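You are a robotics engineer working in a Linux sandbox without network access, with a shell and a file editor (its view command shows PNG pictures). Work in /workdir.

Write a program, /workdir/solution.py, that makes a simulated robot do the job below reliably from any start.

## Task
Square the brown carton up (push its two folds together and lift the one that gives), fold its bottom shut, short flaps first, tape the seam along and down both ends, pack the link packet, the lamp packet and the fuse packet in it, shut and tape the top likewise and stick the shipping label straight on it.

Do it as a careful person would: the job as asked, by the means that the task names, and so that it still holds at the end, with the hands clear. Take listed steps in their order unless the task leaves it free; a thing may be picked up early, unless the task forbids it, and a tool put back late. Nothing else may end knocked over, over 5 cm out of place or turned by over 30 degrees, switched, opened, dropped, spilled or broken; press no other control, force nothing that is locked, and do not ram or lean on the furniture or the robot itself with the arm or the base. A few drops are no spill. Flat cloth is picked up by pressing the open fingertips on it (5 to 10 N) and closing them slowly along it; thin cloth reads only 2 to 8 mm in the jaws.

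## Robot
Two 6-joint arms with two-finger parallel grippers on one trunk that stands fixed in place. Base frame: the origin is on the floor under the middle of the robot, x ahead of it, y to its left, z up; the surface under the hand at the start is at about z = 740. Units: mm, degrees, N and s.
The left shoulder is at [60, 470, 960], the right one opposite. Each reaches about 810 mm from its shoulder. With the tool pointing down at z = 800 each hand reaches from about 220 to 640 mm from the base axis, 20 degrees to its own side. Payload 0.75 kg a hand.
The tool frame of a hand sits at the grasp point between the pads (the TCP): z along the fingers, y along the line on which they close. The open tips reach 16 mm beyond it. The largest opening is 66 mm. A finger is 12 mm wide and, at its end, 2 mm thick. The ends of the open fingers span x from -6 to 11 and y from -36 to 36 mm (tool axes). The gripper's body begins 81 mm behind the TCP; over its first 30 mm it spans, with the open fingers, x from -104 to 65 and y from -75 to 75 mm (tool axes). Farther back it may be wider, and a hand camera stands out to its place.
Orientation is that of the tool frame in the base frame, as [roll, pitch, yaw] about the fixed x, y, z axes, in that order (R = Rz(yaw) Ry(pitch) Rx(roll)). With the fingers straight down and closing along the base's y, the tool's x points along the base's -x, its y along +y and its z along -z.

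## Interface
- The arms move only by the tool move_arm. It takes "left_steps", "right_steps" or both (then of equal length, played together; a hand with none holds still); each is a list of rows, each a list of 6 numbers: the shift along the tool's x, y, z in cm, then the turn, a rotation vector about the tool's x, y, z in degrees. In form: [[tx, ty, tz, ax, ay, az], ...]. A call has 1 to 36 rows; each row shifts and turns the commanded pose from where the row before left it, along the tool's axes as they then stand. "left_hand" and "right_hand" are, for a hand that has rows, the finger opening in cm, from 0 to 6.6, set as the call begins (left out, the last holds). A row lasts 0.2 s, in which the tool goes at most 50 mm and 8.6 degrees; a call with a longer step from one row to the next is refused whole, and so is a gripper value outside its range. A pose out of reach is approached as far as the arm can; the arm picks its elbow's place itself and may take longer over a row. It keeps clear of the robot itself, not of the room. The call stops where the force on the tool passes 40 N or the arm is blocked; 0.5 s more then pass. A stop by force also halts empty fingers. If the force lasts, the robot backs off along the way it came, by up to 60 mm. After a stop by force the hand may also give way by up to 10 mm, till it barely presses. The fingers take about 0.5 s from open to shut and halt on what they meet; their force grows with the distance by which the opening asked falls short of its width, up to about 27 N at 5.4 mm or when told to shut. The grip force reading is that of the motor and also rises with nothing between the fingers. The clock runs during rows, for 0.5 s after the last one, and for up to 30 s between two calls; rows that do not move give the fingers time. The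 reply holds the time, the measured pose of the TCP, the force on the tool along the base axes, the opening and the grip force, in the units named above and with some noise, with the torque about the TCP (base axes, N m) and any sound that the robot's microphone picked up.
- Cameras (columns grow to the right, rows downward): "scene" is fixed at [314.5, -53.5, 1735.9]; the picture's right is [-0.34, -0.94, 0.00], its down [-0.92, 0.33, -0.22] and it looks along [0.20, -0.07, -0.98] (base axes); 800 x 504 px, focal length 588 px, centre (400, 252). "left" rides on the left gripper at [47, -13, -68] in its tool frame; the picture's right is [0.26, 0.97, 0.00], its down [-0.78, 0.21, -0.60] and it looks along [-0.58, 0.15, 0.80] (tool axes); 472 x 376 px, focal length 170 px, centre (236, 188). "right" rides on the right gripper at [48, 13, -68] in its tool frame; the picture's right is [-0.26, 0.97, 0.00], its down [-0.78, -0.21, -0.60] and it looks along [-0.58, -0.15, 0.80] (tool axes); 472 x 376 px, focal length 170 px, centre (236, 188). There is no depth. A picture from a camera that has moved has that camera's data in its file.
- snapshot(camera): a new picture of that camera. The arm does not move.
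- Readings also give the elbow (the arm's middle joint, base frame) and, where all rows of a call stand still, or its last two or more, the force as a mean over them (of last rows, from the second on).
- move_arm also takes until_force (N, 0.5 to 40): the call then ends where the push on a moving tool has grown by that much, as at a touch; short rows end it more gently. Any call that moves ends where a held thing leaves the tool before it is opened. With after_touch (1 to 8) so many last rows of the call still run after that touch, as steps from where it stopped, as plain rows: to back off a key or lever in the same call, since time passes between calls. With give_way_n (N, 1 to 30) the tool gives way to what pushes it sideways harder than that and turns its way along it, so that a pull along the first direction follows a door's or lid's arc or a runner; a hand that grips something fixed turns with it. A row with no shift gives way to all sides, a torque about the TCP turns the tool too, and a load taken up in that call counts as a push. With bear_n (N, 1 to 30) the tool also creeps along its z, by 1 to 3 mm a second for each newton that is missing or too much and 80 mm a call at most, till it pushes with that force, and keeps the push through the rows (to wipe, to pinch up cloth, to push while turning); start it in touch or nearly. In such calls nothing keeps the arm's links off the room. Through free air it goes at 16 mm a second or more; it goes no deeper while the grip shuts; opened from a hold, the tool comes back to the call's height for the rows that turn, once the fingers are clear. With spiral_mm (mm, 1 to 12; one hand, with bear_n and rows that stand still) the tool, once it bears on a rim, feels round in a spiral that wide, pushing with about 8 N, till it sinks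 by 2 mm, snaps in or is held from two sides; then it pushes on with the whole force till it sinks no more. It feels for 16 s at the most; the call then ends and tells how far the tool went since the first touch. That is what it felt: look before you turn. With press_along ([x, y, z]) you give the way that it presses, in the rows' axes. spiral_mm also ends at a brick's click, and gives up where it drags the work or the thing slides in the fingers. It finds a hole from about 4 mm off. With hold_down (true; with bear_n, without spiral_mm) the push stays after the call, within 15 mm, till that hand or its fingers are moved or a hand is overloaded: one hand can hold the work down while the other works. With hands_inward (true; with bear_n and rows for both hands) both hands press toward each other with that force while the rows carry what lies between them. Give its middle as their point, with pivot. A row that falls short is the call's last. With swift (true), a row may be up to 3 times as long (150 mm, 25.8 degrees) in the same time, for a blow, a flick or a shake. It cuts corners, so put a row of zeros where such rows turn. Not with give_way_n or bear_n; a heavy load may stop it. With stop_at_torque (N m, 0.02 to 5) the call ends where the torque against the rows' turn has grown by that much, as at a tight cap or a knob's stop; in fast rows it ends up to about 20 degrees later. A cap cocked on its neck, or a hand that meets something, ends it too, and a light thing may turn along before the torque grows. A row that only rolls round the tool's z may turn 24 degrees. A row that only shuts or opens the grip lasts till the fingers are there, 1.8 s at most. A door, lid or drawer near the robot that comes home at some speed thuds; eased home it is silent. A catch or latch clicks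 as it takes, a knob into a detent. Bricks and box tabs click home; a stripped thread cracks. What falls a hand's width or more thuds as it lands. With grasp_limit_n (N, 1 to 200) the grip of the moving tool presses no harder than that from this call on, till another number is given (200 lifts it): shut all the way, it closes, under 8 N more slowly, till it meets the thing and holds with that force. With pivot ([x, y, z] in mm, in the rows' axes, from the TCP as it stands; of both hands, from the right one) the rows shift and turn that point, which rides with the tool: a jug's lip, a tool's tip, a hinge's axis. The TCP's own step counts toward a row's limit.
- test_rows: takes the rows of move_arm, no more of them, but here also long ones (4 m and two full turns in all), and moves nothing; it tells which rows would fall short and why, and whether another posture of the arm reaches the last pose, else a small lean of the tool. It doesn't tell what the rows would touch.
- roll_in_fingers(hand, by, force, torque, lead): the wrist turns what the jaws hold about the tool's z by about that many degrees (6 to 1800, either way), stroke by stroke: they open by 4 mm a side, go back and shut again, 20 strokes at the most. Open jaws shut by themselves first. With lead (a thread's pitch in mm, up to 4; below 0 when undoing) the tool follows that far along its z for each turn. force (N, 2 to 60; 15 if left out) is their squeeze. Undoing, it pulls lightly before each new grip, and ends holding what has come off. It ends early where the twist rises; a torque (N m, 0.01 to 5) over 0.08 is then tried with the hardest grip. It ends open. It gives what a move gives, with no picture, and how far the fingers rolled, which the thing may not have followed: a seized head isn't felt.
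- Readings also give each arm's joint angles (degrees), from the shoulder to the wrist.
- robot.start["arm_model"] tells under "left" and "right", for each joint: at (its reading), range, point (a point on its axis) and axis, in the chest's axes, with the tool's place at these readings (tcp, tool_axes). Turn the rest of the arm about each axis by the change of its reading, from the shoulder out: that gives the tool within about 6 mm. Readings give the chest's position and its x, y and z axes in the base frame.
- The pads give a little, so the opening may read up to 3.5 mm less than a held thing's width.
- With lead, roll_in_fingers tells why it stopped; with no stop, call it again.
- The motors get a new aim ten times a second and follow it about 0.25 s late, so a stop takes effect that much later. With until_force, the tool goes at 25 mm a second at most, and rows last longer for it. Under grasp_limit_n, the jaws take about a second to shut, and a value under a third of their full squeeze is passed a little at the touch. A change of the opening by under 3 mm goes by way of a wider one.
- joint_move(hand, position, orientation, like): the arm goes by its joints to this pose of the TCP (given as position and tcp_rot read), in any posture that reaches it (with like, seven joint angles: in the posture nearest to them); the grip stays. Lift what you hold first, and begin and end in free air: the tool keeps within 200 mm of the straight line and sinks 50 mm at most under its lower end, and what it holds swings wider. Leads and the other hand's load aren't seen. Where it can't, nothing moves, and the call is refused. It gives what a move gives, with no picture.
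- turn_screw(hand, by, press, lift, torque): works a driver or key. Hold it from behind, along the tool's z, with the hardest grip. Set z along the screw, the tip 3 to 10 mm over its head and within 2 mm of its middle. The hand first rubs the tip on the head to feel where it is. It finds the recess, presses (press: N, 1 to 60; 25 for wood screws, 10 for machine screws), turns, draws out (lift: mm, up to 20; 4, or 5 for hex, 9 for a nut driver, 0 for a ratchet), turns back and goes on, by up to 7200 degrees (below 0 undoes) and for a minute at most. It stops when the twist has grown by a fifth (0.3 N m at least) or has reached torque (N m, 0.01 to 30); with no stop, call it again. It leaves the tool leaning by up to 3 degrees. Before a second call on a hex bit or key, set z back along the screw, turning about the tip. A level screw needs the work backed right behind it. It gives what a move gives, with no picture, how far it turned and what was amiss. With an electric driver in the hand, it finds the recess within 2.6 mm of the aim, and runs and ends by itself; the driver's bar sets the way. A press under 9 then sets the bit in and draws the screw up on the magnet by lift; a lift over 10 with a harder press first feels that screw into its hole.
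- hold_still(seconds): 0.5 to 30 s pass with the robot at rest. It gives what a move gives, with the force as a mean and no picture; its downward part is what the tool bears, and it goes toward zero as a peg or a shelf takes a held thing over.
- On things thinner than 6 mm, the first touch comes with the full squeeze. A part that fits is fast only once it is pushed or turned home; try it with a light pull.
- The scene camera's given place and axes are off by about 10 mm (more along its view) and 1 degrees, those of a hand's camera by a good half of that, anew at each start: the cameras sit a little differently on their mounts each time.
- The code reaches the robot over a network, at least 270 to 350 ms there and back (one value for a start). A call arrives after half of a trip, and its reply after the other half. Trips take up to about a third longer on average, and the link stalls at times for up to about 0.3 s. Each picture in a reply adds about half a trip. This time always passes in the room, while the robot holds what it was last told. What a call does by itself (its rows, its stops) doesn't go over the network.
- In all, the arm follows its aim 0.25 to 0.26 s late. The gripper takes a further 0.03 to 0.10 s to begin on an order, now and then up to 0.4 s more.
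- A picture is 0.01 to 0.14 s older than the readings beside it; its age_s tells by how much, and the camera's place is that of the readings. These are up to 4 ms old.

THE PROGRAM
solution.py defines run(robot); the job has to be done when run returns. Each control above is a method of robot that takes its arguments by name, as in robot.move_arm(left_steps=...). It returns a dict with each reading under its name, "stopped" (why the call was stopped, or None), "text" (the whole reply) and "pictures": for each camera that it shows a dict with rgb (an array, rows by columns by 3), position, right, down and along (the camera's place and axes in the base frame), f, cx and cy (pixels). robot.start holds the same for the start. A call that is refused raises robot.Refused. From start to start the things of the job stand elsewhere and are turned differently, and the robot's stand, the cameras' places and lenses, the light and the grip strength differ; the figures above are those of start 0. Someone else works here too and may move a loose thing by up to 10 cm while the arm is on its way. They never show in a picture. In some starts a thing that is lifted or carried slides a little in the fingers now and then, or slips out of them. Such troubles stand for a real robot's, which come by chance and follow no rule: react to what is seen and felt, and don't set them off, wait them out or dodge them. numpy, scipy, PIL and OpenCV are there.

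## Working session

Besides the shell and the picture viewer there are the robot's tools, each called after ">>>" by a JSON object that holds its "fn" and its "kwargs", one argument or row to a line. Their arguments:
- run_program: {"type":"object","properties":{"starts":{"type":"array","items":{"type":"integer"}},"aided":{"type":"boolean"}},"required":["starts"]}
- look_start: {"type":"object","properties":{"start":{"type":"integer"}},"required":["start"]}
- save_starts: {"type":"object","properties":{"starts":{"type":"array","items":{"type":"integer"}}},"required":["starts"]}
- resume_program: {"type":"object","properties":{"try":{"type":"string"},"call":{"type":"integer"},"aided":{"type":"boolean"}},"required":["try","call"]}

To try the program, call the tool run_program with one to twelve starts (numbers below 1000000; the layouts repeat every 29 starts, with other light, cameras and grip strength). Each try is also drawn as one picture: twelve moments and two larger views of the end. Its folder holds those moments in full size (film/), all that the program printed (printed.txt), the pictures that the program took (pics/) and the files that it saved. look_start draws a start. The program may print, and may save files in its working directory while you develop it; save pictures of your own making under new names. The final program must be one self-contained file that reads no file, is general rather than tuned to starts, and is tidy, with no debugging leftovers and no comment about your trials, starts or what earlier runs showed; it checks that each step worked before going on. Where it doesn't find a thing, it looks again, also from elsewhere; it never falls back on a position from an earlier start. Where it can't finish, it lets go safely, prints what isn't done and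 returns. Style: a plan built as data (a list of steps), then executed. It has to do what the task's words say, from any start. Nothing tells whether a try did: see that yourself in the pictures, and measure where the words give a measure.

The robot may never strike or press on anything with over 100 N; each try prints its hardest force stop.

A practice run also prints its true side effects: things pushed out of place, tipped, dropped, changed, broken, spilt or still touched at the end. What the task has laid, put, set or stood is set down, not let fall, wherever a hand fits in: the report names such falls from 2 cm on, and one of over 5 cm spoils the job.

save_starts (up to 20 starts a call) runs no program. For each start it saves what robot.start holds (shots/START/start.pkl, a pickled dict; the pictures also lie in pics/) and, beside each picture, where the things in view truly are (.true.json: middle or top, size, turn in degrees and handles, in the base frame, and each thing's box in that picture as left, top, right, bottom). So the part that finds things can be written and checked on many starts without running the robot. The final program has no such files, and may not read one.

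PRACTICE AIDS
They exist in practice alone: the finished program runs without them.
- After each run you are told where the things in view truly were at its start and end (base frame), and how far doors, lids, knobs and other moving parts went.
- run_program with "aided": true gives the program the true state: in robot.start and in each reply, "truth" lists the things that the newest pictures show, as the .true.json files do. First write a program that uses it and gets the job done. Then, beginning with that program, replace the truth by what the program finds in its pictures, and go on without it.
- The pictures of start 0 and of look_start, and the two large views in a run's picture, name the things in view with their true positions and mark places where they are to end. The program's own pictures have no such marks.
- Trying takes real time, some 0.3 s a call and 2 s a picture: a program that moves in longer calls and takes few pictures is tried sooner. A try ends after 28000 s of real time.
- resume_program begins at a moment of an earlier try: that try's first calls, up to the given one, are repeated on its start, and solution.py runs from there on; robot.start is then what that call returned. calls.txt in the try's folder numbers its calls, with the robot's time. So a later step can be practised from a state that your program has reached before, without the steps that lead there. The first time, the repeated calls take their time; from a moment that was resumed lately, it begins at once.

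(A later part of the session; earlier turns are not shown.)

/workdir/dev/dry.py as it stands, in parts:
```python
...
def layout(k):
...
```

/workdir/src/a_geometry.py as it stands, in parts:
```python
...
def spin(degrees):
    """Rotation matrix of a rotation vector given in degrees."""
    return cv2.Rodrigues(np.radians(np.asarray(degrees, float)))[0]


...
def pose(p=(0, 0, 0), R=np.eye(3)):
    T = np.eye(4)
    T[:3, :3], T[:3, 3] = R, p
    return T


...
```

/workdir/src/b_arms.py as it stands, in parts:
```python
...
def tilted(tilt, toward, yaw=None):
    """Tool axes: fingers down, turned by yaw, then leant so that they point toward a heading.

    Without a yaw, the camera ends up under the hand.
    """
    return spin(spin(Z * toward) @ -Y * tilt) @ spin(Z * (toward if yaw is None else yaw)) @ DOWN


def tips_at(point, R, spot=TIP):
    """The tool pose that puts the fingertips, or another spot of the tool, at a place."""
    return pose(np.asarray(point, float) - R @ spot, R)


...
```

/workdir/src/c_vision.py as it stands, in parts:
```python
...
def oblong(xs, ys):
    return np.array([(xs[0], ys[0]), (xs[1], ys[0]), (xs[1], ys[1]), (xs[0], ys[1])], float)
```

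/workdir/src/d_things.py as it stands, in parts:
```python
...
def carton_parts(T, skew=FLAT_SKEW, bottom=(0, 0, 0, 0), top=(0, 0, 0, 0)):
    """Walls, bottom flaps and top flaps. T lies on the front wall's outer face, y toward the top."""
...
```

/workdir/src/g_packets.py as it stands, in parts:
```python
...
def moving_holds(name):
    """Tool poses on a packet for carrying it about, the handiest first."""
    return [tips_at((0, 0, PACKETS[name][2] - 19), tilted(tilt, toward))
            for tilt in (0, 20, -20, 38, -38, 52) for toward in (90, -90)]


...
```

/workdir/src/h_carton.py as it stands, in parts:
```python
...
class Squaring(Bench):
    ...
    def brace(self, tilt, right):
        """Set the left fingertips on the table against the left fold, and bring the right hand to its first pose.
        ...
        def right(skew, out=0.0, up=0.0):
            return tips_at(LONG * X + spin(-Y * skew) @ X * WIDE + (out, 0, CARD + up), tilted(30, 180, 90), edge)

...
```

```bash
cd /workdir; python - <<'E'
import sys; sys.path.insert(0,'dev'); from ed import sub
sub('d','FLAT_SHAPE = [oblong((-100, 240), (-119, 119))]','FLAT_SHAPE = [oblong((-170, 170), (-119, 119))]')
sub('d','FLAT_PARTS = carton_parts(np.eye(4))','FLAT_PARTS = carton_parts(pose(-WIDE / 2 * X))')
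sub('h','def brace(self, tilt, right):','def brace(self, tilt, right, opening):')
sub('h','right=self.left_fold @ right[1])','right=self.left_fold @ right[1],\n                  right_hand=opening / 10, speed=70)')
sub('h','right(FLAT_SKEW), right(118)])','right(FLAT_SKEW), right(118)], opening)')
sub('h','right=fold @ right(FLAT_SKEW, 8), right_hand=opening / 10,','right=fold @ right(FLAT_SKEW, 8),')
sub('h','top(90), top(skew)])','top(90), top(skew)], 44)')
sub('h','right=fold @ top(start), right_hand=4.4,','right=fold @ top(start),')
E
cat dev/savelayout.py; python - <<'E'
import sys; sys.path.insert(0,'/workdir/dev')
from dry import *
for k in range(19):
    pl,c,tb=layout(k); print(k,c.round(),*[pl[n].round() for n in PACKETS],pl['label'].round(),tb.round())
E
```

```text
import sys; sys.path.insert(0,'/workdir/dev')
from lib import *
for r in sys.argv[1:]:
    r=r.rstrip('/').split('/')[-1]; n=int([l for l in open(f'/workdir/runs/{r}/log.txt') if l.startswith('STEP 1 ')][0].split()[-3]); d=saved(r,n)
    pickle.dump((d['places'],d['carton'][:3],np.r_[d['table'][:2,3],heading(d['table'][:,0])]),open(f"/workdir/ck/layout{int(r.split('start')[1])%29}.pkl",'wb'))
0 [ 476. -169.  -73.] [364.  21. -15.] [527.  42. -70.] [452. 193.  75.] [646.  92.   8.] [299. 274.   0.]
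1 [ 381. -201.  -86.] [467.  31.  99.] [474. 145. 129.] [298. 165. 112.] [573.  90.   0.] [228. 340.   0.]
2 [ 377. -246.  -94.] [387.  40.  49.] [432. 204.  15.] [330. 230.  26.] [570. 143.   2.] [304. 320.  12.]
3 [ 540. -238. -102.] [482.  71.  67.] [592. 225. -55.] [441. 210. 119.] [609.  62.  -8.] [368. 316.   0.]
4 [ 408. -293.  -82.] [512.  19. 142.] [505. 176.  14.] [ 389.   21. -100.] [630.  99.  14.] [312. 296.  -4.]
5 [ 443. -267.  -58.] [ 562. -110.   27.] [302. 115.  -9.] [438.  -8. -60.] [487. 144.  -3.] [184. 100.   2.]
6 [ 420. -210.  -90.] [428.  64. -68.] [398. 224. -66.] [ 302.   61. -161.] [573.  90.   0.] [384. 336.  -2.]
7 [ 554. -191. -137.] [369.  24.  34.] [534.  57. -88.] [374. 154.  70.] [644.  69.  29.] [292. 272.  -0.]
8 [ 470. -260.  -90.] [356.  18. 134.] [530. 101. 161.] [ 353.  155. -119.] [623.  40.   0.] [300. 240.   0.]
9 [ 412. -192.  -20.] [493. 199. -62.] [378.  18.  14.] [360. 241. -25.] [549.  67. -28.] [245. 324.  -0.]
10 [ 383. -238. -113.] [381.  52. 133.] [ 527.  128. -160.] [ 390.  245. -112.] [615.  95.  -7.] [300. 328.  -2.]
11 [ 550. -311.  -84.] [ 449.  -50. -179.] [504.  99. 174.] [393. 161.  45.] [640.  76.  18.] [284. 140.   0.]
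12 [ 385. -277.  -61.] [391.   0.  98.] [465. 164. -20.] [261. 149. 144.] [521.  20. -11.] [176. 252.   0.]
13 [ 425. -212.  -98.] [397. -22.  65.] [390. 147.  13.] [272. 132. -57.] [532.  12.  -2.] [200. 274.  -0.]
14 [ 470. -260.  -90.] [347.  15.  -4.] [449.  82. 128.] [462. 171.  82.] [623.  40.   0.] [296. 288.   0.]
15 [ 411. -274.  -75.] [426. -25.  54.] [626. -52. -93.] [ 375.   95. -180.] [631.  86.  16.] [284. 272.  -2.]
16 [ 415. -245.  -65.] [371. 178. -98.] [502.  49.  17.] [379.  86.  55.] [591. 106.   3.] [236. 320.   0.]
17 [ 442. -292.  -79.] [397. -30. -91.] [450. 132.  19.] [327. 136.  -6.] [564.  44.  -3.] [240. 288.   0.]
18 [ 450. -173.  -82.] [463.  92. -78.] [ 501.  209. -105.] [378. 301.  89.] [663. 144.   3.] [260. 384.   0.]
```

```bash
cd /workdir; python - <<'E'
import sys; sys.path.insert(0,'dev'); from ed import sub
sub('g','''    return [tips_at((0, 0, PACKETS[name][2] - 19), tilted(tilt, toward))
            for tilt in (0, 20, -20, 38, -38, 52) for toward in (90, -90)]''','''    return [tips_at((0, 0, PACKETS[name][2] - 19 + abs(side) / 6), spin(Y * side) @ tilted(tilt, toward))
            for side in (0, 14, -14) for tilt in (0, 20, -20, 38, -38, 50, 59) for toward in (90, -90)]''')
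E
python dev/savelayout.py runs/046_start{0,5,6,7,8,9}; python - <<'E'
import pickle,numpy as np
for k in (0,5,6,7,8,9,13):
    f=f'/workdir/ck/layout{k}.pkl'; pl,c,tb=pickle.load(open(f,'rb')); a=np.radians(c[2]); c[:2]+=70*np.r_[np.cos(a),np.sin(a)]; pickle.dump((pl,c,tb),open(f,'wb')); print(k,tb.round())
E
python dev/dry.py 2 5 15 3 1 2 4 & python dev/dry.py 2 10 12 14 16 17 18 > tmp/d2.txt; wait; cat tmp/d2.txt
```

```text
0 [299. 275.   0.]
5 [200. 277.  -1.]
6 [244. 324.  -0.]
7 [292. 272.  -0.]
8 [297. 276.   0.]
9 [245. 325.  -0.]
13 [200. 274.  -0.]
5 [200.4 277.2  -0.5]   lamp l 0 [246. 227.  -1.]   fuse l 14 [318. 226. 179.]   link r 14 [243. 127.  89.]   link l 0 [390. 225.  -1.] ok 41 calls 105 s cpu 1 [[365.0, -155.0], [385.0, -160.0], [355.0, -178.0], [347.0, -5.0]]
15 [284. 272.  -2.]   link l 20 [304. 221.  -2.]   fuse l 0 [376. 219.  -2.]   lamp r 40 [300. 101.  -2.]   lamp l 0 [448. 216.  -2.] ok 41 calls 103 s cpu 2 [[365.0, -140.0], [385.0, -160.0], [366.0, -184.0], [355.0, -5.0]]
3 [368. 316.   0.]   lamp l 0 [534. 266.   0.]   link l 0 [614. 266.   0.] ok 21 calls 58 s cpu 2 [[415.0, -140.0], [458.0, -160.0], [450.0, -230.0], [428.0, -5.0]]
1 [228. 340.   0.]   link l 20 [250. 290.   0.]   lamp l 20 [330. 290.   0.]   fuse l 0 [410. 290.   0.] ok 31 calls 81 s cpu 1 [[365.0, -140.0], [385.0, -160.0], [355.0, -178.0], [355.0, -5.0]]
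2 [304. 320.  12.]   link l 0 [485. 307.  12.] ok 11 calls 31 s cpu 1 [[415.0, -85.0], [394.0, -160.0], [386.0, -195.0], [364.0, -5.0]]
4 [312. 296.  -4.]   link l 14 [330. 245.  -4.]   fuse l 0 [402. 240.  -4.] ok 21 calls 56 s cpu 1 [[365.0, -140.0], [402.0, -160.0], [394.0, -199.0], [372.0, -5.0]]
10 [300. 328.  -2.]   link l 0 [488. 271.  -2.]   lamp l 20 [568. 269.  -2.] ok 21 calls 55 s cpu 1 [[365.0, -140.0], [390.0, -160.0], [382.0, -193.0], [360.0, -5.0]]
12 [176. 252.   0.]   link l 0 [358. 202.   0.]   lamp l 0 [438. 202.   0.]   fuse l 0 [246. 202.   0.] ok 31 calls 76 s cpu 1 [[325.0, -140.0], [385.0, -160.0], [355.0, -178.0], [355.0, -5.0]]
14 [296. 288.   0.]   link l 0 [318. 238.   0.]   lamp l 0 [558. 238.   0.]   fuse l 0 [390. 238.   0.] ok 31 calls 79 s cpu 1 [[365.0, -140.0], [386.0, -160.0], [378.0, -191.0], [356.0, -5.0]]
16 [236. 320.   0.]   link l 0 [258. 270.   0.]   lamp l 20 [338. 270.   0.]   fuse l 0 [418. 270.   0.] ok 31 calls 76 s cpu 1 [[365.0, -140.0], [385.0, -160.0], [355.0, -178.0], [355.0, -5.0]]
17 [240. 288.   0.]   link l 20 [262. 238.   0.]   lamp l 0 [406. 238.   0.]   fuse l 0 [486. 238.   0.] ok 31 calls 75 s cpu 1 [[365.0, -140.0], [385.0, -160.0], [355.0, -178.0], [355.0, -5.0]]
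18 [260. 384.   0.]   link l 0 [282. 334.   0.] ok 11 calls 30 s cpu 1 [[365.0, -140.0], [385.0, -160.0], [355.0, -178.0], [355.0, -5.0]]
```

```bash
cd /workdir; python - <<'E'
import sys; sys.path.insert(0,'dev'); from ed import sub
sub('g','''def moving_holds(name):
    """Tool poses on a packet for carrying it about, the handiest first."""''','''def moving_holds(name, side=0):
    """Tool poses on a packet for carrying it about, the handiest first; side leans them across it."""''')
sub('g','for side in (0, 14, -14) for tilt in','for tilt in')
sub('g','for wanted, name in itertools.product((0, 1), levels):','for side, wanted, name in itertools.product((0, 14, -14), (0, 1), levels):')
sub('g','for hold in moving_holds(name) for hand','for hold in moving_holds(name, side) for hand')
E
python dev/dry.py 3 5 15 4
```

```text
5 [200.4 277.2  -0.5]   lamp l 0 [246. 227.  -1.]   fuse r 38 [318. 186.  -1.]   link r 24 [245. 107. 179.]   link l 0 [390. 225.  -1.] ok 65 calls 173 s cpu 2 [[365.0, -155.0], [385.0, -160.0], [355.0, -178.0], [347.0, -5.0]]
15 [284. 272.  -2.]   link l 20 [304. 221.  -2.]   fuse l 0 [376. 219.  -2.]   lamp r 40 [300. 101.  -2.]   lamp l 0 [448. 216.  -2.] ok 65 calls 167 s cpu 2 [[365.0, -140.0], [385.0, -160.0], [366.0, -184.0], [355.0, -5.0]]
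4 [312. 296.  -4.]   fuse l 0 [330. 245.  -4.]   link r 50 [397. 160. 176.]   link l 0 [402. 240.  -4.] ok 55 calls 143 s cpu 1 [[365.0, -140.0], [402.0, -160.0], [394.0, -199.0], [372.0, -5.0]]
```

>>> {"fn": "run_program", "kwargs": {
  "starts": [0,9,6,8,5],
  "aided": true
}}

```text
start 0: the program ran to its end; ended at 708 s after 390 calls; force stops 0; side effects: none; picture: runs/047_start0/film.png
truly, at the start (base frame, mm): brown carton middle [471.0, -169.0, 742.0], turned -73.0 degrees; link packet middle [359.0, 21.0, 757.0], turned 165.0 degrees; brown carton inside top [431.0, -181.0, 813.0], turned -73.0 degrees; lamp packet middle [522.0, 42.0, 759.0], turned -70.0 degrees; fuse packet middle [448.0, 192.0, 755.0], turned 75.0 degrees; shipping label middle [641.0, 92.0, 815.0], turned -82.0 degrees; brown carton left bottom flap middle [386.0, -163.0, 748.0], turned to 0.0 degrees (shut 90.0, open 0.0); brown carton front bottom flap middle [391.0, -193.0, 742.0], turned to 0.0 degrees (shut 90.0, open 0.0); brown carton left wall middle [462.0, -140.0, 748.0], turned to 2.0 degrees (shut 90.0, open 0.0); brown carton back bottom flap middle [431.0, -327.0, 751.0], turned to 0.0 degrees (shut 90.0, open 0.0); brown carton left top flap middle [539.0, -117.0, 748.0], turned to 0.0 degrees (shut 90.0, open 0.0); brown carton back wall middle [511.0, -303.0, 751.0], turned to 178.0 degrees (shut 90.0, open 0.0); brown carton front top flap middle [551.0, -144.0, 742.0], turned to 0.0 degrees (shut 90.0, open 0.0); brown carton back top flap middle [592.0, -278.0, 751.0], turned to 0.0 degrees (shut 90.0, open 0.0); label feeder middle [674.0, 96.0, 777.0], turned -82.0 degrees
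truly, at the end (base frame, mm): brown carton middle [291.0, -193.0, 855.0], turned -90.0 degrees; link packet middle [315.0, 225.0, 757.0], turned -179.0 degrees; brown carton inside top [361.0, -193.0, 899.0], turned -90.0 degrees; lamp packet middle [460.0, 222.0, 759.0], turned 0.0 degrees; fuse packet middle [387.0, 221.0, 755.0], turned 0.0 degrees; shipping label middle [641.0, 92.0, 815.0], turned -82.0 degrees; brown carton right wall middle [362.0, -295.0, 857.0], turned to 89.9 degrees (shut 90.0, open 0.0); brown carton right bottom flap middle [361.0, -259.0, 903.0], turned to 86.9 degrees (shut 90.0, open 0.0); red tape gun middle [537.0, -527.0, 769.0], turned -6.0 degrees; brown carton right top flap middle [365.0, -295.0, 777.0], turned to -0.1 degrees (shut 90.0, open 0.0); brown carton front bottom flap middle [316.0, -193.0, 926.0], turned to 51.5 degrees (shut 90.0, open 0.0); brown carton back bottom flap middle [404.0, -193.0, 929.0], turned to 51.4 degrees (shut 90.0, open 0.0); brown carton back wall middle [434.0, -193.0, 859.0], turned to 90.1 degrees (shut 90.0, open 0.0); brown carton front top flap middle [292.0, -193.0, 771.0], turned to -0.7 degrees (shut 90.0, open 0.0); brown carton left bottom flap middle [361.0, -127.0, 903.0], turned to 86.8 degrees (shut 90.0, open 0.0)
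truly, parts that move: brown carton left bottom flap turns from 90 (shut) to 0 (open) degrees: 0 at the start, 0 to 108.6 on the way, 86.8 at the end; brown carton front bottom flap turns from 90 (shut) to 0 (open) degrees: 0 at the start, 0 to 90.3 on the way, 51.5 at the end; brown carton left wall turns from 90 (shut) to 0 (open) degrees: 2 at the start, 2 to 135.1 on the way, 89.9 at the end; brown carton back bottom flap turns from 90 (shut) to 0 (open) degrees: 0 at the start, 0 to 90.3 on the way, 51.4 at the end; brown carton left top flap turns from 90 (shut) to 0 (open) degrees: 0 at the start, -4.3 to 1.6 on the way, 0.3 at the end; brown carton back wall turns from 90 (shut) to 0 (open) degrees: 178 at the start, 45 to 178 on the way, 90.1 at the end; brown carton front top flap turns from 90 (shut) to 0 (open) degrees: 0 at the start, -0.7 to 1.1 on the way, -0.7 at the end; brown carton back top flap turns from 90 (shut) to 0 (open) degrees: 0 at the start, -1 to 2.6 on the way, -0.2 at the end

start 9: the program ran to its end; ended at 493 s after 262 calls; force stops 0; side effects: none; picture: runs/047_start9/film.png
truly, at the start (base frame, mm): brown carton middle [415.0, -190.0, 742.0], turned -20.0 degrees; link packet middle [493.0, 200.0, 757.0], turned 118.0 degrees; brown carton inside top [400.0, -230.0, 813.0], turned -20.0 degrees; lamp packet middle [379.0, 19.0, 759.0], turned 14.0 degrees; fuse packet middle [360.0, 242.0, 755.0], turned 156.0 degrees; shipping label middle [550.0, 69.0, 815.0], turned -117.0 degrees; brown carton left wall middle [386.0, -180.0, 748.0], turned to 2.0 degrees (shut 90.0, open 0.0); brown carton left bottom flap middle [359.0, -255.0, 748.0], turned to 0.0 degrees (shut 90.0, open 0.0); brown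 carton front bottom flap middle [386.0, -269.0, 742.0], turned to 0.0 degrees (shut 90.0, open 0.0); brown carton left top flap middle [414.0, -105.0, 748.0], turned to 0.0 degrees (shut 90.0, open 0.0); brown carton front top flap middle [444.0, -112.0, 742.0], turned to 0.0 degrees (shut 90.0, open 0.0); brown carton back wall middle [546.0, -239.0, 751.0], turned to 178.0 degrees (shut 90.0, open 0.0); brown carton back bottom flap middle [517.0, -318.0, 751.0], turned to 0.0 degrees (shut 90.0, open 0.0); brown carton back top flap middle [575.0, -160.0, 751.0], turned to 0.0 degrees (shut 90.0, open 0.0); label feeder middle [579.0, 54.0, 777.0], turned -117.0 degrees; red tape gun middle [502.0, -490.0, 769.0], turned 5.0 degrees
truly, at the end (base frame, mm): brown carton middle [286.0, -177.0, 859.0], turned -90.0 degrees; link packet middle [493.0, 200.0, 757.0], turned 118.0 degrees; brown carton inside top [357.0, -177.0, 901.0], turned -90.0 degrees; lamp packet middle [265.0, 276.0, 759.0], turned 0.0 degrees; fuse packet middle [360.0, 242.0, 755.0], turned 156.0 degrees; shipping label middle [550.0, 69.0, 815.0], turned -117.0 degrees; brown carton left bottom flap middle [356.0, -113.0, 903.0], turned to 89.7 degrees (shut 90.0, open 0.0); brown carton left wall middle [357.0, -77.0, 859.0], turned to 88.3 degrees (shut 90.0, open 0.0); brown carton back bottom flap middle [393.0, -181.0, 907.0], turned to 89.8 degrees (shut 90.0, open 0.0); label feeder middle [579.0, 54.0, 777.0], turned -117.0 degrees; brown carton back wall middle [429.0, -181.0, 859.0], turned to 91.7 degrees (shut 90.0, open 0.0); brown carton left top flap middle [357.0, -78.0, 779.0], turned to 0.3 degrees (shut 90.0, open 0.0); brown carton front bottom flap middle [321.0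, -177.0, 907.0], turned to 90.0 degrees (shut 90.0, open 0.0); brown carton right bottom flap middle [358.0, -245.0, 903.0], turned to 89.7 degrees (shut 90.0, open 0.0); red tape gun middle [508.0, -485.0, 769.0], turned 6.0 degrees; brown carton right wall middle [358.0, -281.0, 859.0], turned to 88.3 degrees (shut 90.0, open 0.0)
truly, parts that move: brown carton left wall turns from 90 (shut) to 0 (open) degrees: 2 at the start, 2 to 135.1 on the way, 88.3 at the end; brown carton left bottom flap turns from 90 (shut) to 0 (open) degrees: 0 at the start, 0 to 112.4 on the way, 89.7 at the end; brown carton front bottom flap turns from 90 (shut) to 0 (open) degrees: 0 at the start, 0 to 90.3 on the way, 90 at the end; brown carton left top flap turns from 90 (shut) to 0 (open) degrees: 0 at the start, 0 to 0.4 on the way, 0.3 at the end; brown carton front top flap turns from 90 (shut) to 0 (open) degrees: 0 at the start, -2.8 to 2.5 on the way, 2 at the end; brown carton back wall turns from 90 (shut) to 0 (open) degrees: 178 at the start, 45 to 178 on the way, 91.7 at the end; brown carton back bottom flap turns from 90 (shut) to 0 (open) degrees: 0 at the start, 0 to 90.3 on the way, 89.8 at the end; brown carton back top flap turns from 90 (shut) to 0 (open) degrees: 0 at the start, -1.3 to 1.5 on the way, -0.4 at the end

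start 6: the program ran to its end; ended at 694 s after 371 calls; force stops 0; side effects: none; picture: runs/047_start6/film.png
truly, at the start (base frame, mm): brown carton middle [420.0, -140.0, 742.0], turned -90.0 degrees; link packet middle [428.0, 64.0, 757.0], turned -68.0 degrees; brown carton inside top [378.0, -140.0, 813.0], turned -90.0 degrees; lamp packet middle [398.0, 224.0, 759.0], turned -66.0 degrees; fuse packet middle [302.0, 61.0, 755.0], turned -161.0 degrees; shipping label middle [573.0, 90.0, 815.0], turned -90.0 degrees; brown carton left bottom flap middle [340.0, -110.0, 748.0], turned to 0.0 degrees (shut 90.0, open 0.0); brown carton front bottom flap middle [336.0, -140.0, 742.0], turned to 0.0 degrees (shut 90.0, open 0.0); brown carton left wall middle [420.0, -110.0, 748.0], turned to 2.0 degrees (shut 90.0, open 0.0); brown carton back bottom flap middle [336.0, -280.0, 751.0], turned to 0.0 degrees (shut 90.0, open 0.0); brown carton back wall middle [420.0, -280.0, 751.0], turned to 178.0 degrees (shut 90.0, open 0.0); brown carton left top flap middle [500.0, -110.0, 748.0], turned to 0.0 degrees (shut 90.0, open 0.0); brown carton front top flap middle [504.0, -140.0, 742.0], turned to 0.0 degrees (shut 90.0, open 0.0); brown carton back top flap middle [504.0, -280.0, 751.0], turned to 0.0 degrees (shut 90.0, open 0.0); label feeder middle [606.0, 90.0, 777.0], turned -90.0 degrees
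truly, at the end (base frame, mm): brown carton middle [287.0, -214.0, 859.0], turned -86.0 degrees; link packet middle [264.0, 278.0, 757.0], turned 0.0 degrees; brown carton inside top [358.0, -210.0, 901.0], turned -86.0 degrees; lamp packet middle [398.0, 224.0, 759.0], turned -66.0 degrees; fuse packet middle [488.0, 273.0, 755.0], turned 180.0 degrees; shipping label middle [573.0, 90.0, 815.0], turned -90.0 degrees; brown carton left bottom flap middle [353.0, -146.0, 903.0], turned to 89.7 degrees (shut 90.0, open 0.0); brown carton left wall middle [352.0, -110.0, 859.0], turned to 88.1 degrees (shut 90.0, open 0.0); brown carton back bottom flap middle [395.0, -212.0, 907.0], turned to 89.9 degrees (shut 90.0, open 0.0); brown carton back wall middle [430.0, -209.0, 859.0], turned to 91.9 degrees (shut 90.0, open 0.0); brown carton left top flap middle [352.0, -110.0, 779.0], turned to 0.0 degrees (shut 90.0, open 0.0); brown carton front bottom flap middle [322.0, -212.0, 907.0], turned to 90.0 degrees (shut 90.0, open 0.0); label feeder middle [606.0, 90.0, 777.0], turned -90.0 degrees; brown carton right bottom flap middle [364.0, -278.0, 903.0], turned to 89.7 degrees (shut 90.0, open 0.0); brown carton front top flap middle [288.0, -214.0, 775.0], turned to 1.3 degrees (shut 90.0, open 0.0); red tape gun middle [479.0, -494.0, 769.0], turned 12.0 degrees
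truly, parts that move: brown carton left bottom flap turns from 90 (shut) to 0 (open) degrees: 0 at the start, 0 to 112.3 on the way, 89.7 at the end; brown carton front bottom flap turns from 90 (shut) to 0 (open) degrees: 0 at the start, 0 to 90.3 on the way, 90 at the end; brown carton left wall turns from 90 (shut) to 0 (open) degrees: 2 at the start, 2 to 135.1 on the way, 88.1 at the end; brown carton back bottom flap turns from 90 (shut) to 0 (open) degrees: 0 at the start, 0 to 90.3 on the way, 89.9 at the end; brown carton back wall turns from 90 (shut) to 0 (open) degrees: 178 at the start, 45 to 178 on the way, 91.9 at the end; brown carton left top flap turns from 90 (shut) to 0 (open) degrees: 0 at the start, 0 to 0 on the way, 0 at the end; brown carton front top flap turns from 90 (shut) to 0 (open) degrees: 0 at the start, -3.3 to 1.6 on the way, 1.3 at the end; brown carton back top flap turns from 90 (shut) to 0 (open) degrees: 0 at the start, -1.4 to 1.6 on the way, -0.1 at the end

start 8: the program ran to its end; ended at 608 s after 321 calls; force stops 0; side effects: none; picture: runs/047_start8/film.png
truly, at the start (base frame, mm): brown carton middle [470.0, -190.0, 742.0], turned -90.0 degrees; link packet middle [356.0, 18.0, 757.0], turned 134.0 degrees; brown carton inside top [428.0, -190.0, 813.0], turned -90.0 degrees; lamp packet middle [530.0, 101.0, 759.0], turned 161.0 degrees; fuse packet middle [353.0, 155.0, 755.0], turned -119.0 degrees; shipping label middle [623.0, 40.0, 815.0], turned -90.0 degrees; brown carton left bottom flap middle [390.0, -160.0, 748.0], turned to 0.0 degrees (shut 90.0, open 0.0); brown carton front bottom flap middle [386.0, -190.0, 742.0], turned to 0.0 degrees (shut 90.0, open 0.0);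 brown carton left wall middle [470.0, -160.0, 748.0], turned to 2.0 degrees (shut 90.0, open 0.0); brown carton back bottom flap middle [386.0, -330.0, 751.0], turned to 0.0 degrees (shut 90.0, open 0.0); brown carton back wall middle [470.0, -330.0, 751.0], turned to 178.0 degrees (shut 90.0, open 0.0); brown carton left top flap middle [550.0, -160.0, 748.0], turned to 0.0 degrees (shut 90.0, open 0.0); brown carton front top flap middle [554.0, -190.0, 742.0], turned to 0.0 degrees (shut 90.0, open 0.0); brown carton back top flap middle [554.0, -330.0, 751.0], turned to 0.0 degrees (shut 90.0, open 0.0); label feeder middle [656.0, 40.0, 777.0], turned -90.0 degrees
truly, at the end (base frame, mm): brown carton middle [309.0, -195.0, 859.0], turned -89.0 degrees; link packet middle [443.0, 225.0, 757.0], turned -180.0 degrees; brown carton inside top [381.0, -194.0, 901.0], turned -89.0 degrees; lamp packet middle [515.0, 225.0, 759.0], turned 180.0 degrees; fuse packet middle [315.0, 224.0, 755.0], turned 180.0 degrees; shipping label middle [623.0, 40.0, 815.0], turned -90.0 degrees; red tape gun middle [518.0, -550.0, 769.0], turned 11.0 degrees; label feeder middle [656.0, 40.0, 777.0], turned -90.0 degrees
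truly, parts that move: brown carton left bottom flap turns from 90 (shut) to 0 (open) degrees: 0 at the start, 0 to 111.5 on the way, 89.6 at the end; brown carton front bottom flap turns from 90 (shut) to 0 (open) degrees: 0 at the start, -0.5 to 90.3 on the way, 89.6 at the end; brown carton left wall turns from 90 (shut) to 0 (open) degrees: 2 at the start, 2 to 135.1 on the way, 88.8 at the end; brown carton back bottom flap turns from 90 (shut) to 0 (open) degrees: 0 at the start, -0.2 to 90.3 on the way, 89.1 at the end; brown carton back wall turns from 90 (shut) to 0 (open) degrees: 178 at the start, 45 to 178 on the way, 91.2 at the end; brown carton left top flap turns from 90 (shut) to 0 (open) degrees: 0 at the start, 0 to 0 on the way, 0 at the end; brown carton front top flap turns from 90 (shut) to 0 (open) degrees: 0 at the start, -1.7 to 1.3 on the way, 0.6 at the end; brown carton back top flap turns from 90 (shut) to 0 (open) degrees: 0 at the start, -1.5 to 2.2 on the way, 0.6 at the end

start 5: the program ran to its end; ended at 331 s after 177 calls; force stops 2, the hardest at 42 N; side effects: none; picture: runs/047_start5/film.png
truly, at the start (base frame, mm): brown carton middle [406.0, -207.0, 742.0], turned -58.0 degrees; link packet middle [562.0, -110.0, 757.0], turned 27.0 degrees; brown carton inside top [370.0, -229.0, 813.0], turned -58.0 degrees; lamp packet middle [302.0, 115.0, 759.0], turned -9.0 degrees; fuse packet middle [438.0, -8.0, 755.0], turned -60.0 degrees; shipping label middle [487.0, 144.0, 815.0], turned -93.0 degrees; brown carton back bottom flap middle [408.0, -370.0, 751.0], turned to 0.0 degrees (shut 90.0, open 0.0); label feeder middle [520.0, 142.0, 777.0], turned -93.0 degrees; brown carton back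 wall middle [479.0, -327.0, 751.0], turned to 178.0 degrees (shut 90.0, open 0.0); brown carton front bottom flap middle [335.0, -251.0, 742.0], turned to 0.0 degrees (shut 90.0, open 0.0); brown carton left bottom flap middle [322.0, -224.0, 748.0], turned to 0.0 degrees (shut 90.0, open 0.0); brown carton left wall middle [390.0, -182.0, 748.0], turned to 2.0 degrees (shut 90.0, open 0.0); brown carton left top flap middle [458.0, -140.0, 748.0], turned to 0.0 degrees (shut 90.0, open 0.0); brown carton back top flap middle [551.0, -283.0, 751.0], turned to 0.0 degrees (shut 90.0, open 0.0); brown carton front top flap middle [477.0, -163.0, 742.0], turned to 0.0 degrees (shut 90.0, open 0.0); red tape gun middle [450.0, -566.0, 769.0], turned 14.0 degrees
truly, at the end (base frame, mm): brown carton middle [372.0, -91.0, 742.0], turned -92.0 degrees; link packet middle [386.0, 223.0, 757.0], turned 180.0 degrees; lamp packet middle [243.0, 225.0, 759.0], turned 0.0 degrees; fuse packet middle [316.0, 166.0, 755.0], turned 0.0 degrees; shipping label middle [487.0, 144.0, 815.0], turned -94.0 degrees; red tape gun middle [450.0, -566.0, 769.0], turned 14.0 degrees; label feeder middle [520.0, 142.0, 777.0], turned -94.0 degrees; brown carton right wall middle [369.0, -223.0, 806.0], turned to 63.9 degrees (shut 90.0, open 0.0); brown carton right bottom flap middle [289.0, -221.0, 806.0], turned to 0.3 degrees (shut 90.0, open 0.0); brown carton right top flap middle [449.0, -225.0, 806.0], turned to 0.1 degrees (shut 90.0, open 0.0); brown carton back wall middle [371.0, -152.0, 871.0], turned to 116.1 degrees (shut 90.0, open 0.0); brown carton back bottom flap middle [287.0, -150.0, 871.0], turned to 0.0 degrees (shut 90.0, open 0.0); brown carton back top flap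 middle [454.0, -155.0, 871.0], turned to 0.0 degrees (shut 90.0, open 0.0)
truly, parts that move: brown carton back bottom flap turns from 90 (shut) to 0 (open) degrees: 0 at the start, 0 to 0 on the way, 0 at the end; brown carton back wall turns from 90 (shut) to 0 (open) degrees: 178 at the start, 56.1 to 178 on the way, 116.1 at the end; brown carton front bottom flap turns from 90 (shut) to 0 (open) degrees: 0 at the start, 0 to 0.2 on the way, 0.2 at the end; brown carton left bottom flap turns from 90 (shut) to 0 (open) degrees: 0 at the start, 0 to 0 on the way, 0 at the end; brown carton left wall turns from 90 (shut) to 0 (open) degrees: 2 at the start, 2 to 123.9 on the way, 63.9 at the end; brown carton left top flap turns from 90 (shut) to 0 (open) degrees: 0 at the start, 0 to 0 on the way, 0 at the end; brown carton back top flap turns from 90 (shut) to 0 (open) degrees: 0 at the start, 0 to 0 on the way, 0 at the end; brown carton front top flap turns from 90 (shut) to 0 (open) degrees: 0 at the start, 0 to 0 on the way, 0 at the end
```

```bash
cd /workdir; cat > dev/lg.sh <<'E'
#!/bin/bash
# lg.sh RUN FROMPATTERN [TOPATTERN]
sed -n "/$2/,/${3:-zzzz}/p" /workdir/runs/$1/log.txt | sed -E 's/ +/ /g; s/\. / /g; s/\.\]/]/g; s/\[ /[/g; s/ \]/]/g; s/-0([] ])/0\1/g' | cut -c1-170
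E
chmod +x dev/lg.sh; dev/lg.sh 047_start9 'STEP 2'; echo; dev/lg.sh 047_start5 'STEP 2' | tail -12
```

```text
STEP 2 square the carton up call 53 t 112
DO square call 53 t 112
[56] loc square:157 [479 -217 -20 0 2] 0.99 err [-1.8 -1.6 0.1 0 0] fl [0 0 0 0] [0 0]
[59] loc lay_straight:62 [478 -216 -20 0 2] 0.98 err [-2.1 -1.5 0.1 0 0] fl [0 0 0 0] [0 0]
[61] loc lay_straight:67 [479 -216 -20 0 2] 0.99 err [-1.8 -1.6 -0.1 -0.1 0.2] fl [0 0 0 0] [0 0]
[71] loc lay_straight:62 [350 -142 -92 0 2] 0.92 err [-2 -1.3 -0.2 -0.1 0.2] fl [0 0 0 0] [0 0]
[75] loc brace:84 [351 -143 -92 0 2] 0.93 err [-1.6 -1.6 -0.3 -0.1 0.2] fl [0 0 0 0] [0 0]
[92] loc square:161 [354 -113 -92 0 65] 0.81 err [-1.1 -1.7 -0.2 0 0] fl [0 0 0 0] [0 0]
[96] loc brace:84 [354 -113 -92 0 65] 0.83 err [-1.6 -1.4 -0.2 0 0.1] fl [0 0 0 0] [0 0]
[106] loc square:174 [354 -100 -92 0 84] 0.87 err [-1.5 -1.7 -0.1 -0.1 0] fl [0 0 0 0] [0 0]
[110] loc brace:84 [354 -100 -92 0 84] 0.84 err [-1.6 -1.5 -0.2 0 0] fl [0 0 0 0] [0 0]
[121] loc square:174 [353 -94 -91 0 89] 0.85 err [-1.4 -1.9 -0.1 0 -0.3] fl [0 0 0 0] [0 0]
STEP 3 shut and tape its bottom call 121 t 233
DO stand taping -90 call 121 t 233
[124] loc stand:213 [353 -94 -91 0 89] 0.84 err [-1.4 -1.8 -0.1 0 -0.4] fl [0 0 0 0] [0 0]
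[128] loc carry:194 [353 -96 -91 0 91] 0.75 err [-1.2 -3.2 -0.4 0 1] fl [0 0 0 0] [0 0]
[139] loc carry:206 [357 -178 -91 -90 91] 0.86 err [-1.7 -2.5 0.2 0 -0.5] fl [1 0 0 0] [1 1]
DO fold_shorts call 139 t 264
[142] loc fold_shorts:64 [357 -178 -91 -90 91] 0.87 err [-1.7 -2.4 0.2 0 -0.5] fl [1 0 0 0] [1 1]
DO fold_longs call 145 t 277
[148] loc catch_shorts:91 [357 -179 -91 -90 90] 0.83 err [-2.9 -1.9 -0.1 0 -0.2] fl [1 62 0 59] [1 0]
[164] loc fold_near:134 [351 -186 -93 -90 89] 0.89 err [-0.9 -2 0.6 0.2 -1] fl [20 90 90 90] [22 93]
[176] loc fold_near:147 [357 -184 -92 -90 89] 0.86 err [-1.7 -1.8 0.4 -0.1 -0.5] fl [90 90 89 90] [90 92]
DO take_gun call 176 t 334
[179] find gun[499 -490 6]E[-3 0 1] [0.75]
[186] gun _gun:190 roller [-52.1 -35.4 239.2] swing -13.2 0.54 w21.8 err [-3.5 -2.6 -0.1] true swing -10.
[188] gun _gun:190 roller [2.8 -34.1 247.2] swing 0.4 0.46 w21.8 err [-2.6 -1.9 2.1] true swing 2.5 
DO lay_tape call 188 t 357
[190] gun _gun:190 roller [12.3 -30.5 241.7] swing 2.6 0.49 w21.8 err [2.2 0.3 -2.7] true swing 2.5 
[192] gun _gun:190 roller [5.9 -34.9 247] swing 1.2 0.46 w21.8 err [-2.2 -2.1 2.9] true swing 2.6 
 [196] heard: rip
 [202] heard: rip, rip, rip, rip, rip
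 [203] heard: rip
 [204] heard: rip
 [205] heard: snap
DO put_gun_back call 207 t 415
[213] find gun[505 -485 7]E[-3 0 1] [0.76]
DO check_tape call 213 t 427
[217] loc check_tape:130 [356 -181 -90 -90 88] 0.8 err [-1.2 -2.3 -0.4 0 0.1] fl [90 90 90 90] [92 93]
STEP 4 turn it over call 220 t 434
DO stand packing 90 call 220 t 434
[223] loc stand:213 [356 -181 -90 -90 88] 0.78 err [-1.3 -2.4 -0.4 0 0] fl [90 90 90 90] [90 90]
 [224] right hand out of reach, approached as far as the arm can: row 12 (row 12: the arm can't take that pose from this posture; short by 11.0 mm and 3.0 degrees)
[227] loc carry:194 [356 -182 -90 -90 88] 0.93 err [-0.8 -2.7 -0.4 -0.1 -0.2] fl [90 90 90 90] [90 90]
Trying to turn it over: row 1 steps farther than a row can; nothing moved.
DO stand packing 90 call 241 t 467
[244] loc stand:213 [357 -182 -90 -90 88] 0.97 err [-0.7 -2.9 -0.3 0 -0.2] fl [90 90 90 90] [90 90]
 [245] right hand out of reach, approached as far as the arm can: row 8 (row 8: joint 4 at its end (1 is at the shoulder); short by 22.0 mm and 8.0 degrees)
[248] loc carry:194 [357 -182 -90 -90 88] 0.96 err [-0.8 -2.7 -0.3 -0.1 -0.2] fl [90 90 90 90] [90 90]
 [249] right hand out of reach, approached as far as the arm can: row 1 (row 1: joint 4 at its end (1 is at the shoulder); short by 13.0 mm and 1.0 degrees)
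Trying to turn it over: row 1 steps farther than a row can; nothing moved.
 [255] right hand out of reach, approached as far as the arm can: row 1 (row 1: joint 4 at its end (1 is at the shoulder); short by 5.0 mm and 2.0 degrees)
FAILED

[147] loc square:161 [372 -123 -92 0 66] 0.94 err [0.4 0 -0.5 0 0.1] fl [0 0 0 0] [0 0]
[151] loc brace:84 [372 -122 -92 0 66] 0.82 err [0.3 0.2 -0.5 0 0.1] fl [0 0 0 0] [0 0]
 [154] stopped in row 5 (left hand): the force on the tool passed its limit at 40 N (the readings are from after the stop); the commanded pose is now the measured one
 at ['square:173', 'overbend:146', 'move:340', 'play:371'] 154
Trying to square the carton up: a move was stopped: stopped in row 5 (left hand): the force on the tool passed its limit at 40 N (the readings are from after the stop); t
DO square call 160 t 304
[163] loc square:157 [372 -121 -92 0 64] 0.97 err [0.4 0.5 -0.6 0 0.1] fl [0 0 0 0] [0 0]
[167] loc brace:84 [372 -121 -92 0 64] 0.82 err [0.2 0.3 -0.6 0 0.1] fl [0 0 0 0] [0 0]
 [171] stopped in row 5 (left hand): the force on the tool passed its limit at 42 N (the readings are from after the stop); the commanded pose is now the measured one
 at ['square:173', 'overbend:146', 'move:340', 'play:371'] 171
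Trying to square the carton up: a move was stopped: stopped in row 5 (left hand): the force on the tool passed its limit at 42 N (the readings are from after the stop); t
FAILED
```

```bash
cd /workdir; for k in 0 6 8; do echo == $k; dev/lg.sh 047_start$k 'STEP 2' | grep -vE "loc (square:157|lay_str|brace|stand|carry:194)|^DO (stand|take|put|check)|^\[[0-9]+\] gun|find gun" | sed -E 's/err \[[^]]*\]//; s/fl \[0 0 0 0\] \[0 0\]//' | cut -c1-130; done; grep -E "push_folds|overbend|bend" runs/047_start5/trace.txt
```

```text
== 0
STEP 2 square the carton up call 99 t 196
DO square call 99 t 196
[144] loc square:161 [367 -109 -90 0 65] 0.86  
[159] loc square:174 [369 -95 -89 0 86] 0.88  
[174] loc square:174 [368 -91 -88 0 90] 0.9  
STEP 3 shut and tape its bottom call 174 t 331
[192] loc carry:206 [385 -193 -90 -90 90] 0.69  
DO fold_shorts call 192 t 361
[195] loc fold_shorts:64 [385 -193 -90 -90 90] 0.69  
DO fold_longs call 198 t 376
[201] loc catch_shorts:91 [386 -192 -91 -90 92] 0.81  fl [0 64 0 57] [1 0]
[217] loc fold_near:134 [385 -201 -93 -90 90] 0.95  fl [20 90 90 90] [18 93]
[230] loc fold_near:147 [384 -201 -94 -90 91] 0.86  fl [90 90 88 90] [90 95]
DO lay_tape call 245 t 460
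 [255] heard: rip
 [260] heard: snap
 [265] heard: rip
[279] loc check_tape:130 [295 -206 -104 -90 86] 0.42  fl [52 87 52 87] [90 90] !-20.0,9.9
 at ['check_tape:140'] 284
Trying to shut and tape its bottom: tape is missing along the seam.
[311] loc carry:206 [351 -195 -90 -90 91] 0.66  fl [52 87 52 87] [91 93] !-5.2,2.4
[325] loc carry:206 [366 -194 -90 -90 90] 0.59  fl [52 87 52 87] [92 95] !-5.1,1.6
[340] loc carry:206 [366 -195 -91 -90 91] 0.62  fl [52 87 52 87] [95 97] !-5.1,1.6
[354] loc carry:206 [366 -195 -90 -90 90] 0.62  fl [52 87 52 87] [96 98] !-5.0,2.2
[369] loc carry:206 [367 -193 -90 -90 90] 0.58  fl [52 87 51 87] [96 99] !-5.2,1.6
[384] loc carry:206 [367 -194 -90 -90 90] 0.6  fl [52 87 51 87] [97 99] !-5.3,1.6
 at ['stand:221'] 384
Trying to shut and tape its bottom: the carton does not come to stand where it should.
FAILED
== 6
STEP 2 square the carton up call 69 t 136
DO square call 69 t 136
[114] loc square:161 [366 -110 -89 0 65] 0.88  
[129] loc square:174 [367 -97 -88 0 84] 0.88  
[143] loc square:174 [367 -90 -87 0 90] 0.91  
STEP 3 shut and tape its bottom call 143 t 267
[162] loc carry:206 [356 -177 -92 -90 91] 0.87  fl [1 0 0 0] [1 0]
DO fold_shorts call 162 t 298
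[165] loc fold_shorts:64 [356 -177 -92 -90 91] 0.86  fl [1 0 0 0] [1 0]
DO fold_longs call 169 t 317
[172] loc catch_shorts:91 [356 -177 -92 -90 91] 0.86  fl [1 59 0 58] [2 -1]
[189] loc fold_near:134 [343 -187 -97 -90 90] 0.97  fl [20 90 90 90] [19 94]
[202] loc fold_near:147 [349 -187 -95 -90 89] 0.89  fl [90 90 89 90] [90 94]
DO lay_tape call 212 t 395
 [219] heard: rip
 [225] heard: rip, rip, rip, rip, rip
 [228] heard: snap
[240] loc check_tape:130 [348 -186 -94 -90 88] 0.8  fl [90 90 90 90] [93 93]
 at ['check_tape:140'] 245
Trying to shut and tape its bottom: tape is missing down the right end.
[268] loc carry:206 [354 -178 -88 -90 88] 0.87  fl [90 90 90 90] [93 93]
DO fold_shorts call 268 t 509
[271] loc fold_shorts:64 [354 -178 -88 -90 88] 0.85  fl [90 90 90 90] [93 93]
DO fold_longs call 271 t 509
[278] loc fold_near:134 [353 -177 -88 -90 88] 0.94  fl [90 90 90 90] [93 93]
[288] loc fold_near:147 [358 -176 -87 -90 88] 0.88  fl [90 90 90 90] [86 91]
DO lay_tape call 298 t 562
 [311] heard: rip, rip, rip, rip
 [312] heard: snap, rip
 [313] heard: rip, rip
 [314] heard: rip
 [317] heard: snap
[326] loc check_tape:130 [356 -214 -86 -90 88] 0.88  fl [90 90 90 90] [93 109]
STEP 4 turn it over call 329 t 637
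 [333] right hand out of reach, approached as far as the arm can: row 12 (row 12: the arm can't take that pose from this posture; 
Trying to turn it over: row 1 steps farther than a row can; nothing moved.
 [354] right hand out of reach, approached as far as the arm can: row 8 (row 8: joint 4 at its end (1 is at the shoulder); short b
 [358] right hand out of reach, approached as far as the arm can: row 1 (row 1: joint 4 at its end (1 is at the shoulder); short b
Trying to turn it over: row 1 steps farther than a row can; nothing moved.
 [364] right hand out of reach, approached as far as the arm can: row 2 (row 2: joint 4 at its end (1 is at the shoulder); short b
FAILED
== 8
STEP 2 square the carton up call 98 t 194
DO square call 98 t 194
[145] loc square:161 [365 -110 -89 0 65] 0.85  
[159] loc square:174 [364 -95 -88 0 84] 0.81  
[174] loc square:174 [363 -86 -87 0 89] 0.88  
STEP 3 shut and tape its bottom call 174 t 332
[192] loc carry:206 [381 -193 -89 -90 90] 0.83  fl [0 0 0 1] [0 1]
DO fold_shorts call 192 t 363
[195] loc fold_shorts:64 [381 -193 -90 -90 90] 0.82  fl [0 0 0 1] [0 1]
DO fold_longs call 200 t 380
[203] loc catch_shorts:91 [382 -193 -90 -90 91] 0.83  fl [0 58 0 59] [1 1]
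[221] loc fold_near:134 [375 -202 -94 -90 90] 0.9  fl [20 90 90 90] [21 92]
[234] loc fold_near:147 [381 -201 -92 -90 89] 0.87  fl [90 90 88 90] [90 88]
DO lay_tape call 246 t 465
 [253] heard: rip, rip
 [259] heard: rip, rip, rip, rip, rip, rip
 [260] heard: rip
 [262] heard: snap
 [271] left hand out of reach, approached as far as the arm can: row 13 (row 13: the arm can't take that pose from this posture; s
[274] loc check_tape:130 [382 -195 -89 -90 90] 0.87  fl [90 90 89 90] [90 95]
STEP 4 turn it over call 279 t 550
 [283] left hand out of reach, approached as far as the arm can: row 16 (row 16: joint 6 at its end (1 is at the shoulder); short 
 [287] left hand out of reach, approached as far as the arm can: row 1 (row 1: joint 6 at its end (1 is at the shoulder); short by
Trying to turn it over: row 1 steps farther than a row can; nothing moved.
 [292] left hand out of reach, approached as far as the arm can: row 5 (row 5: joint 6 at its end (1 is at the shoulder); short by
 [304] right hand out of reach, approached as far as the arm can: row 7 (row 7: the arm can't take that pose from this posture; sh
 [308] left hand out of reach, approached as far as the arm can: row 2 (row 2: joint 6 at its end (1 is at the shoulder); short by
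Trying to turn it over: row 1 steps farther than a row can; nothing moved.
 [313] left hand out of reach, approached as far as the arm can: row 4 (row 4: joint 6 at its end (1 is at the shoulder); short by
 [321] right hand out of reach, approached as far as the arm can: row 6 (row 6: joint 2 at its end (1 is at the shoulder); short b
FAILED
[139] push_folds:111 l [372  28 742] e[-1 -1  0] F[-5  5  2] w66 r [ 362 -340  745] e[-1 -3  1] F[-3 -4  9] w14 
[140] push_folds:113 l [366  18 741] e[-6 -1  0] F[-7 21  6] w66 r [ 365 -336  745] e[ 2 -8  1] F[ -3 -18   5] w13 
[141] push_folds:115 l [367  18 741] e[-5 -2 -0] F[-5 18  5] w66 r [ 364 -323  806] e[1 0 1] F[ 2 -9 -2] w13 
[142] push_folds:126 l [368  16 743] e[-5 -4 -1] F[1 0 4] w66 r [ 368 -127  860] e[-0 -3 -2] F[-4 -5  1] w14 
[143] push_folds:129 l [370  16 744] e[-2 -3  1] F[ 2 -2 -3] w66 r [ 369 -216  880] e[ 3 -2  2] F[ 6  2 -1] w14 
[144] push_folds:130 l [373  85 844] e[-1 -5  1] F[ 4 -4 -4] w66 r [ 364 -309  921] e[ 0 -1 -0] F[ 1  0 -4] w14 
```

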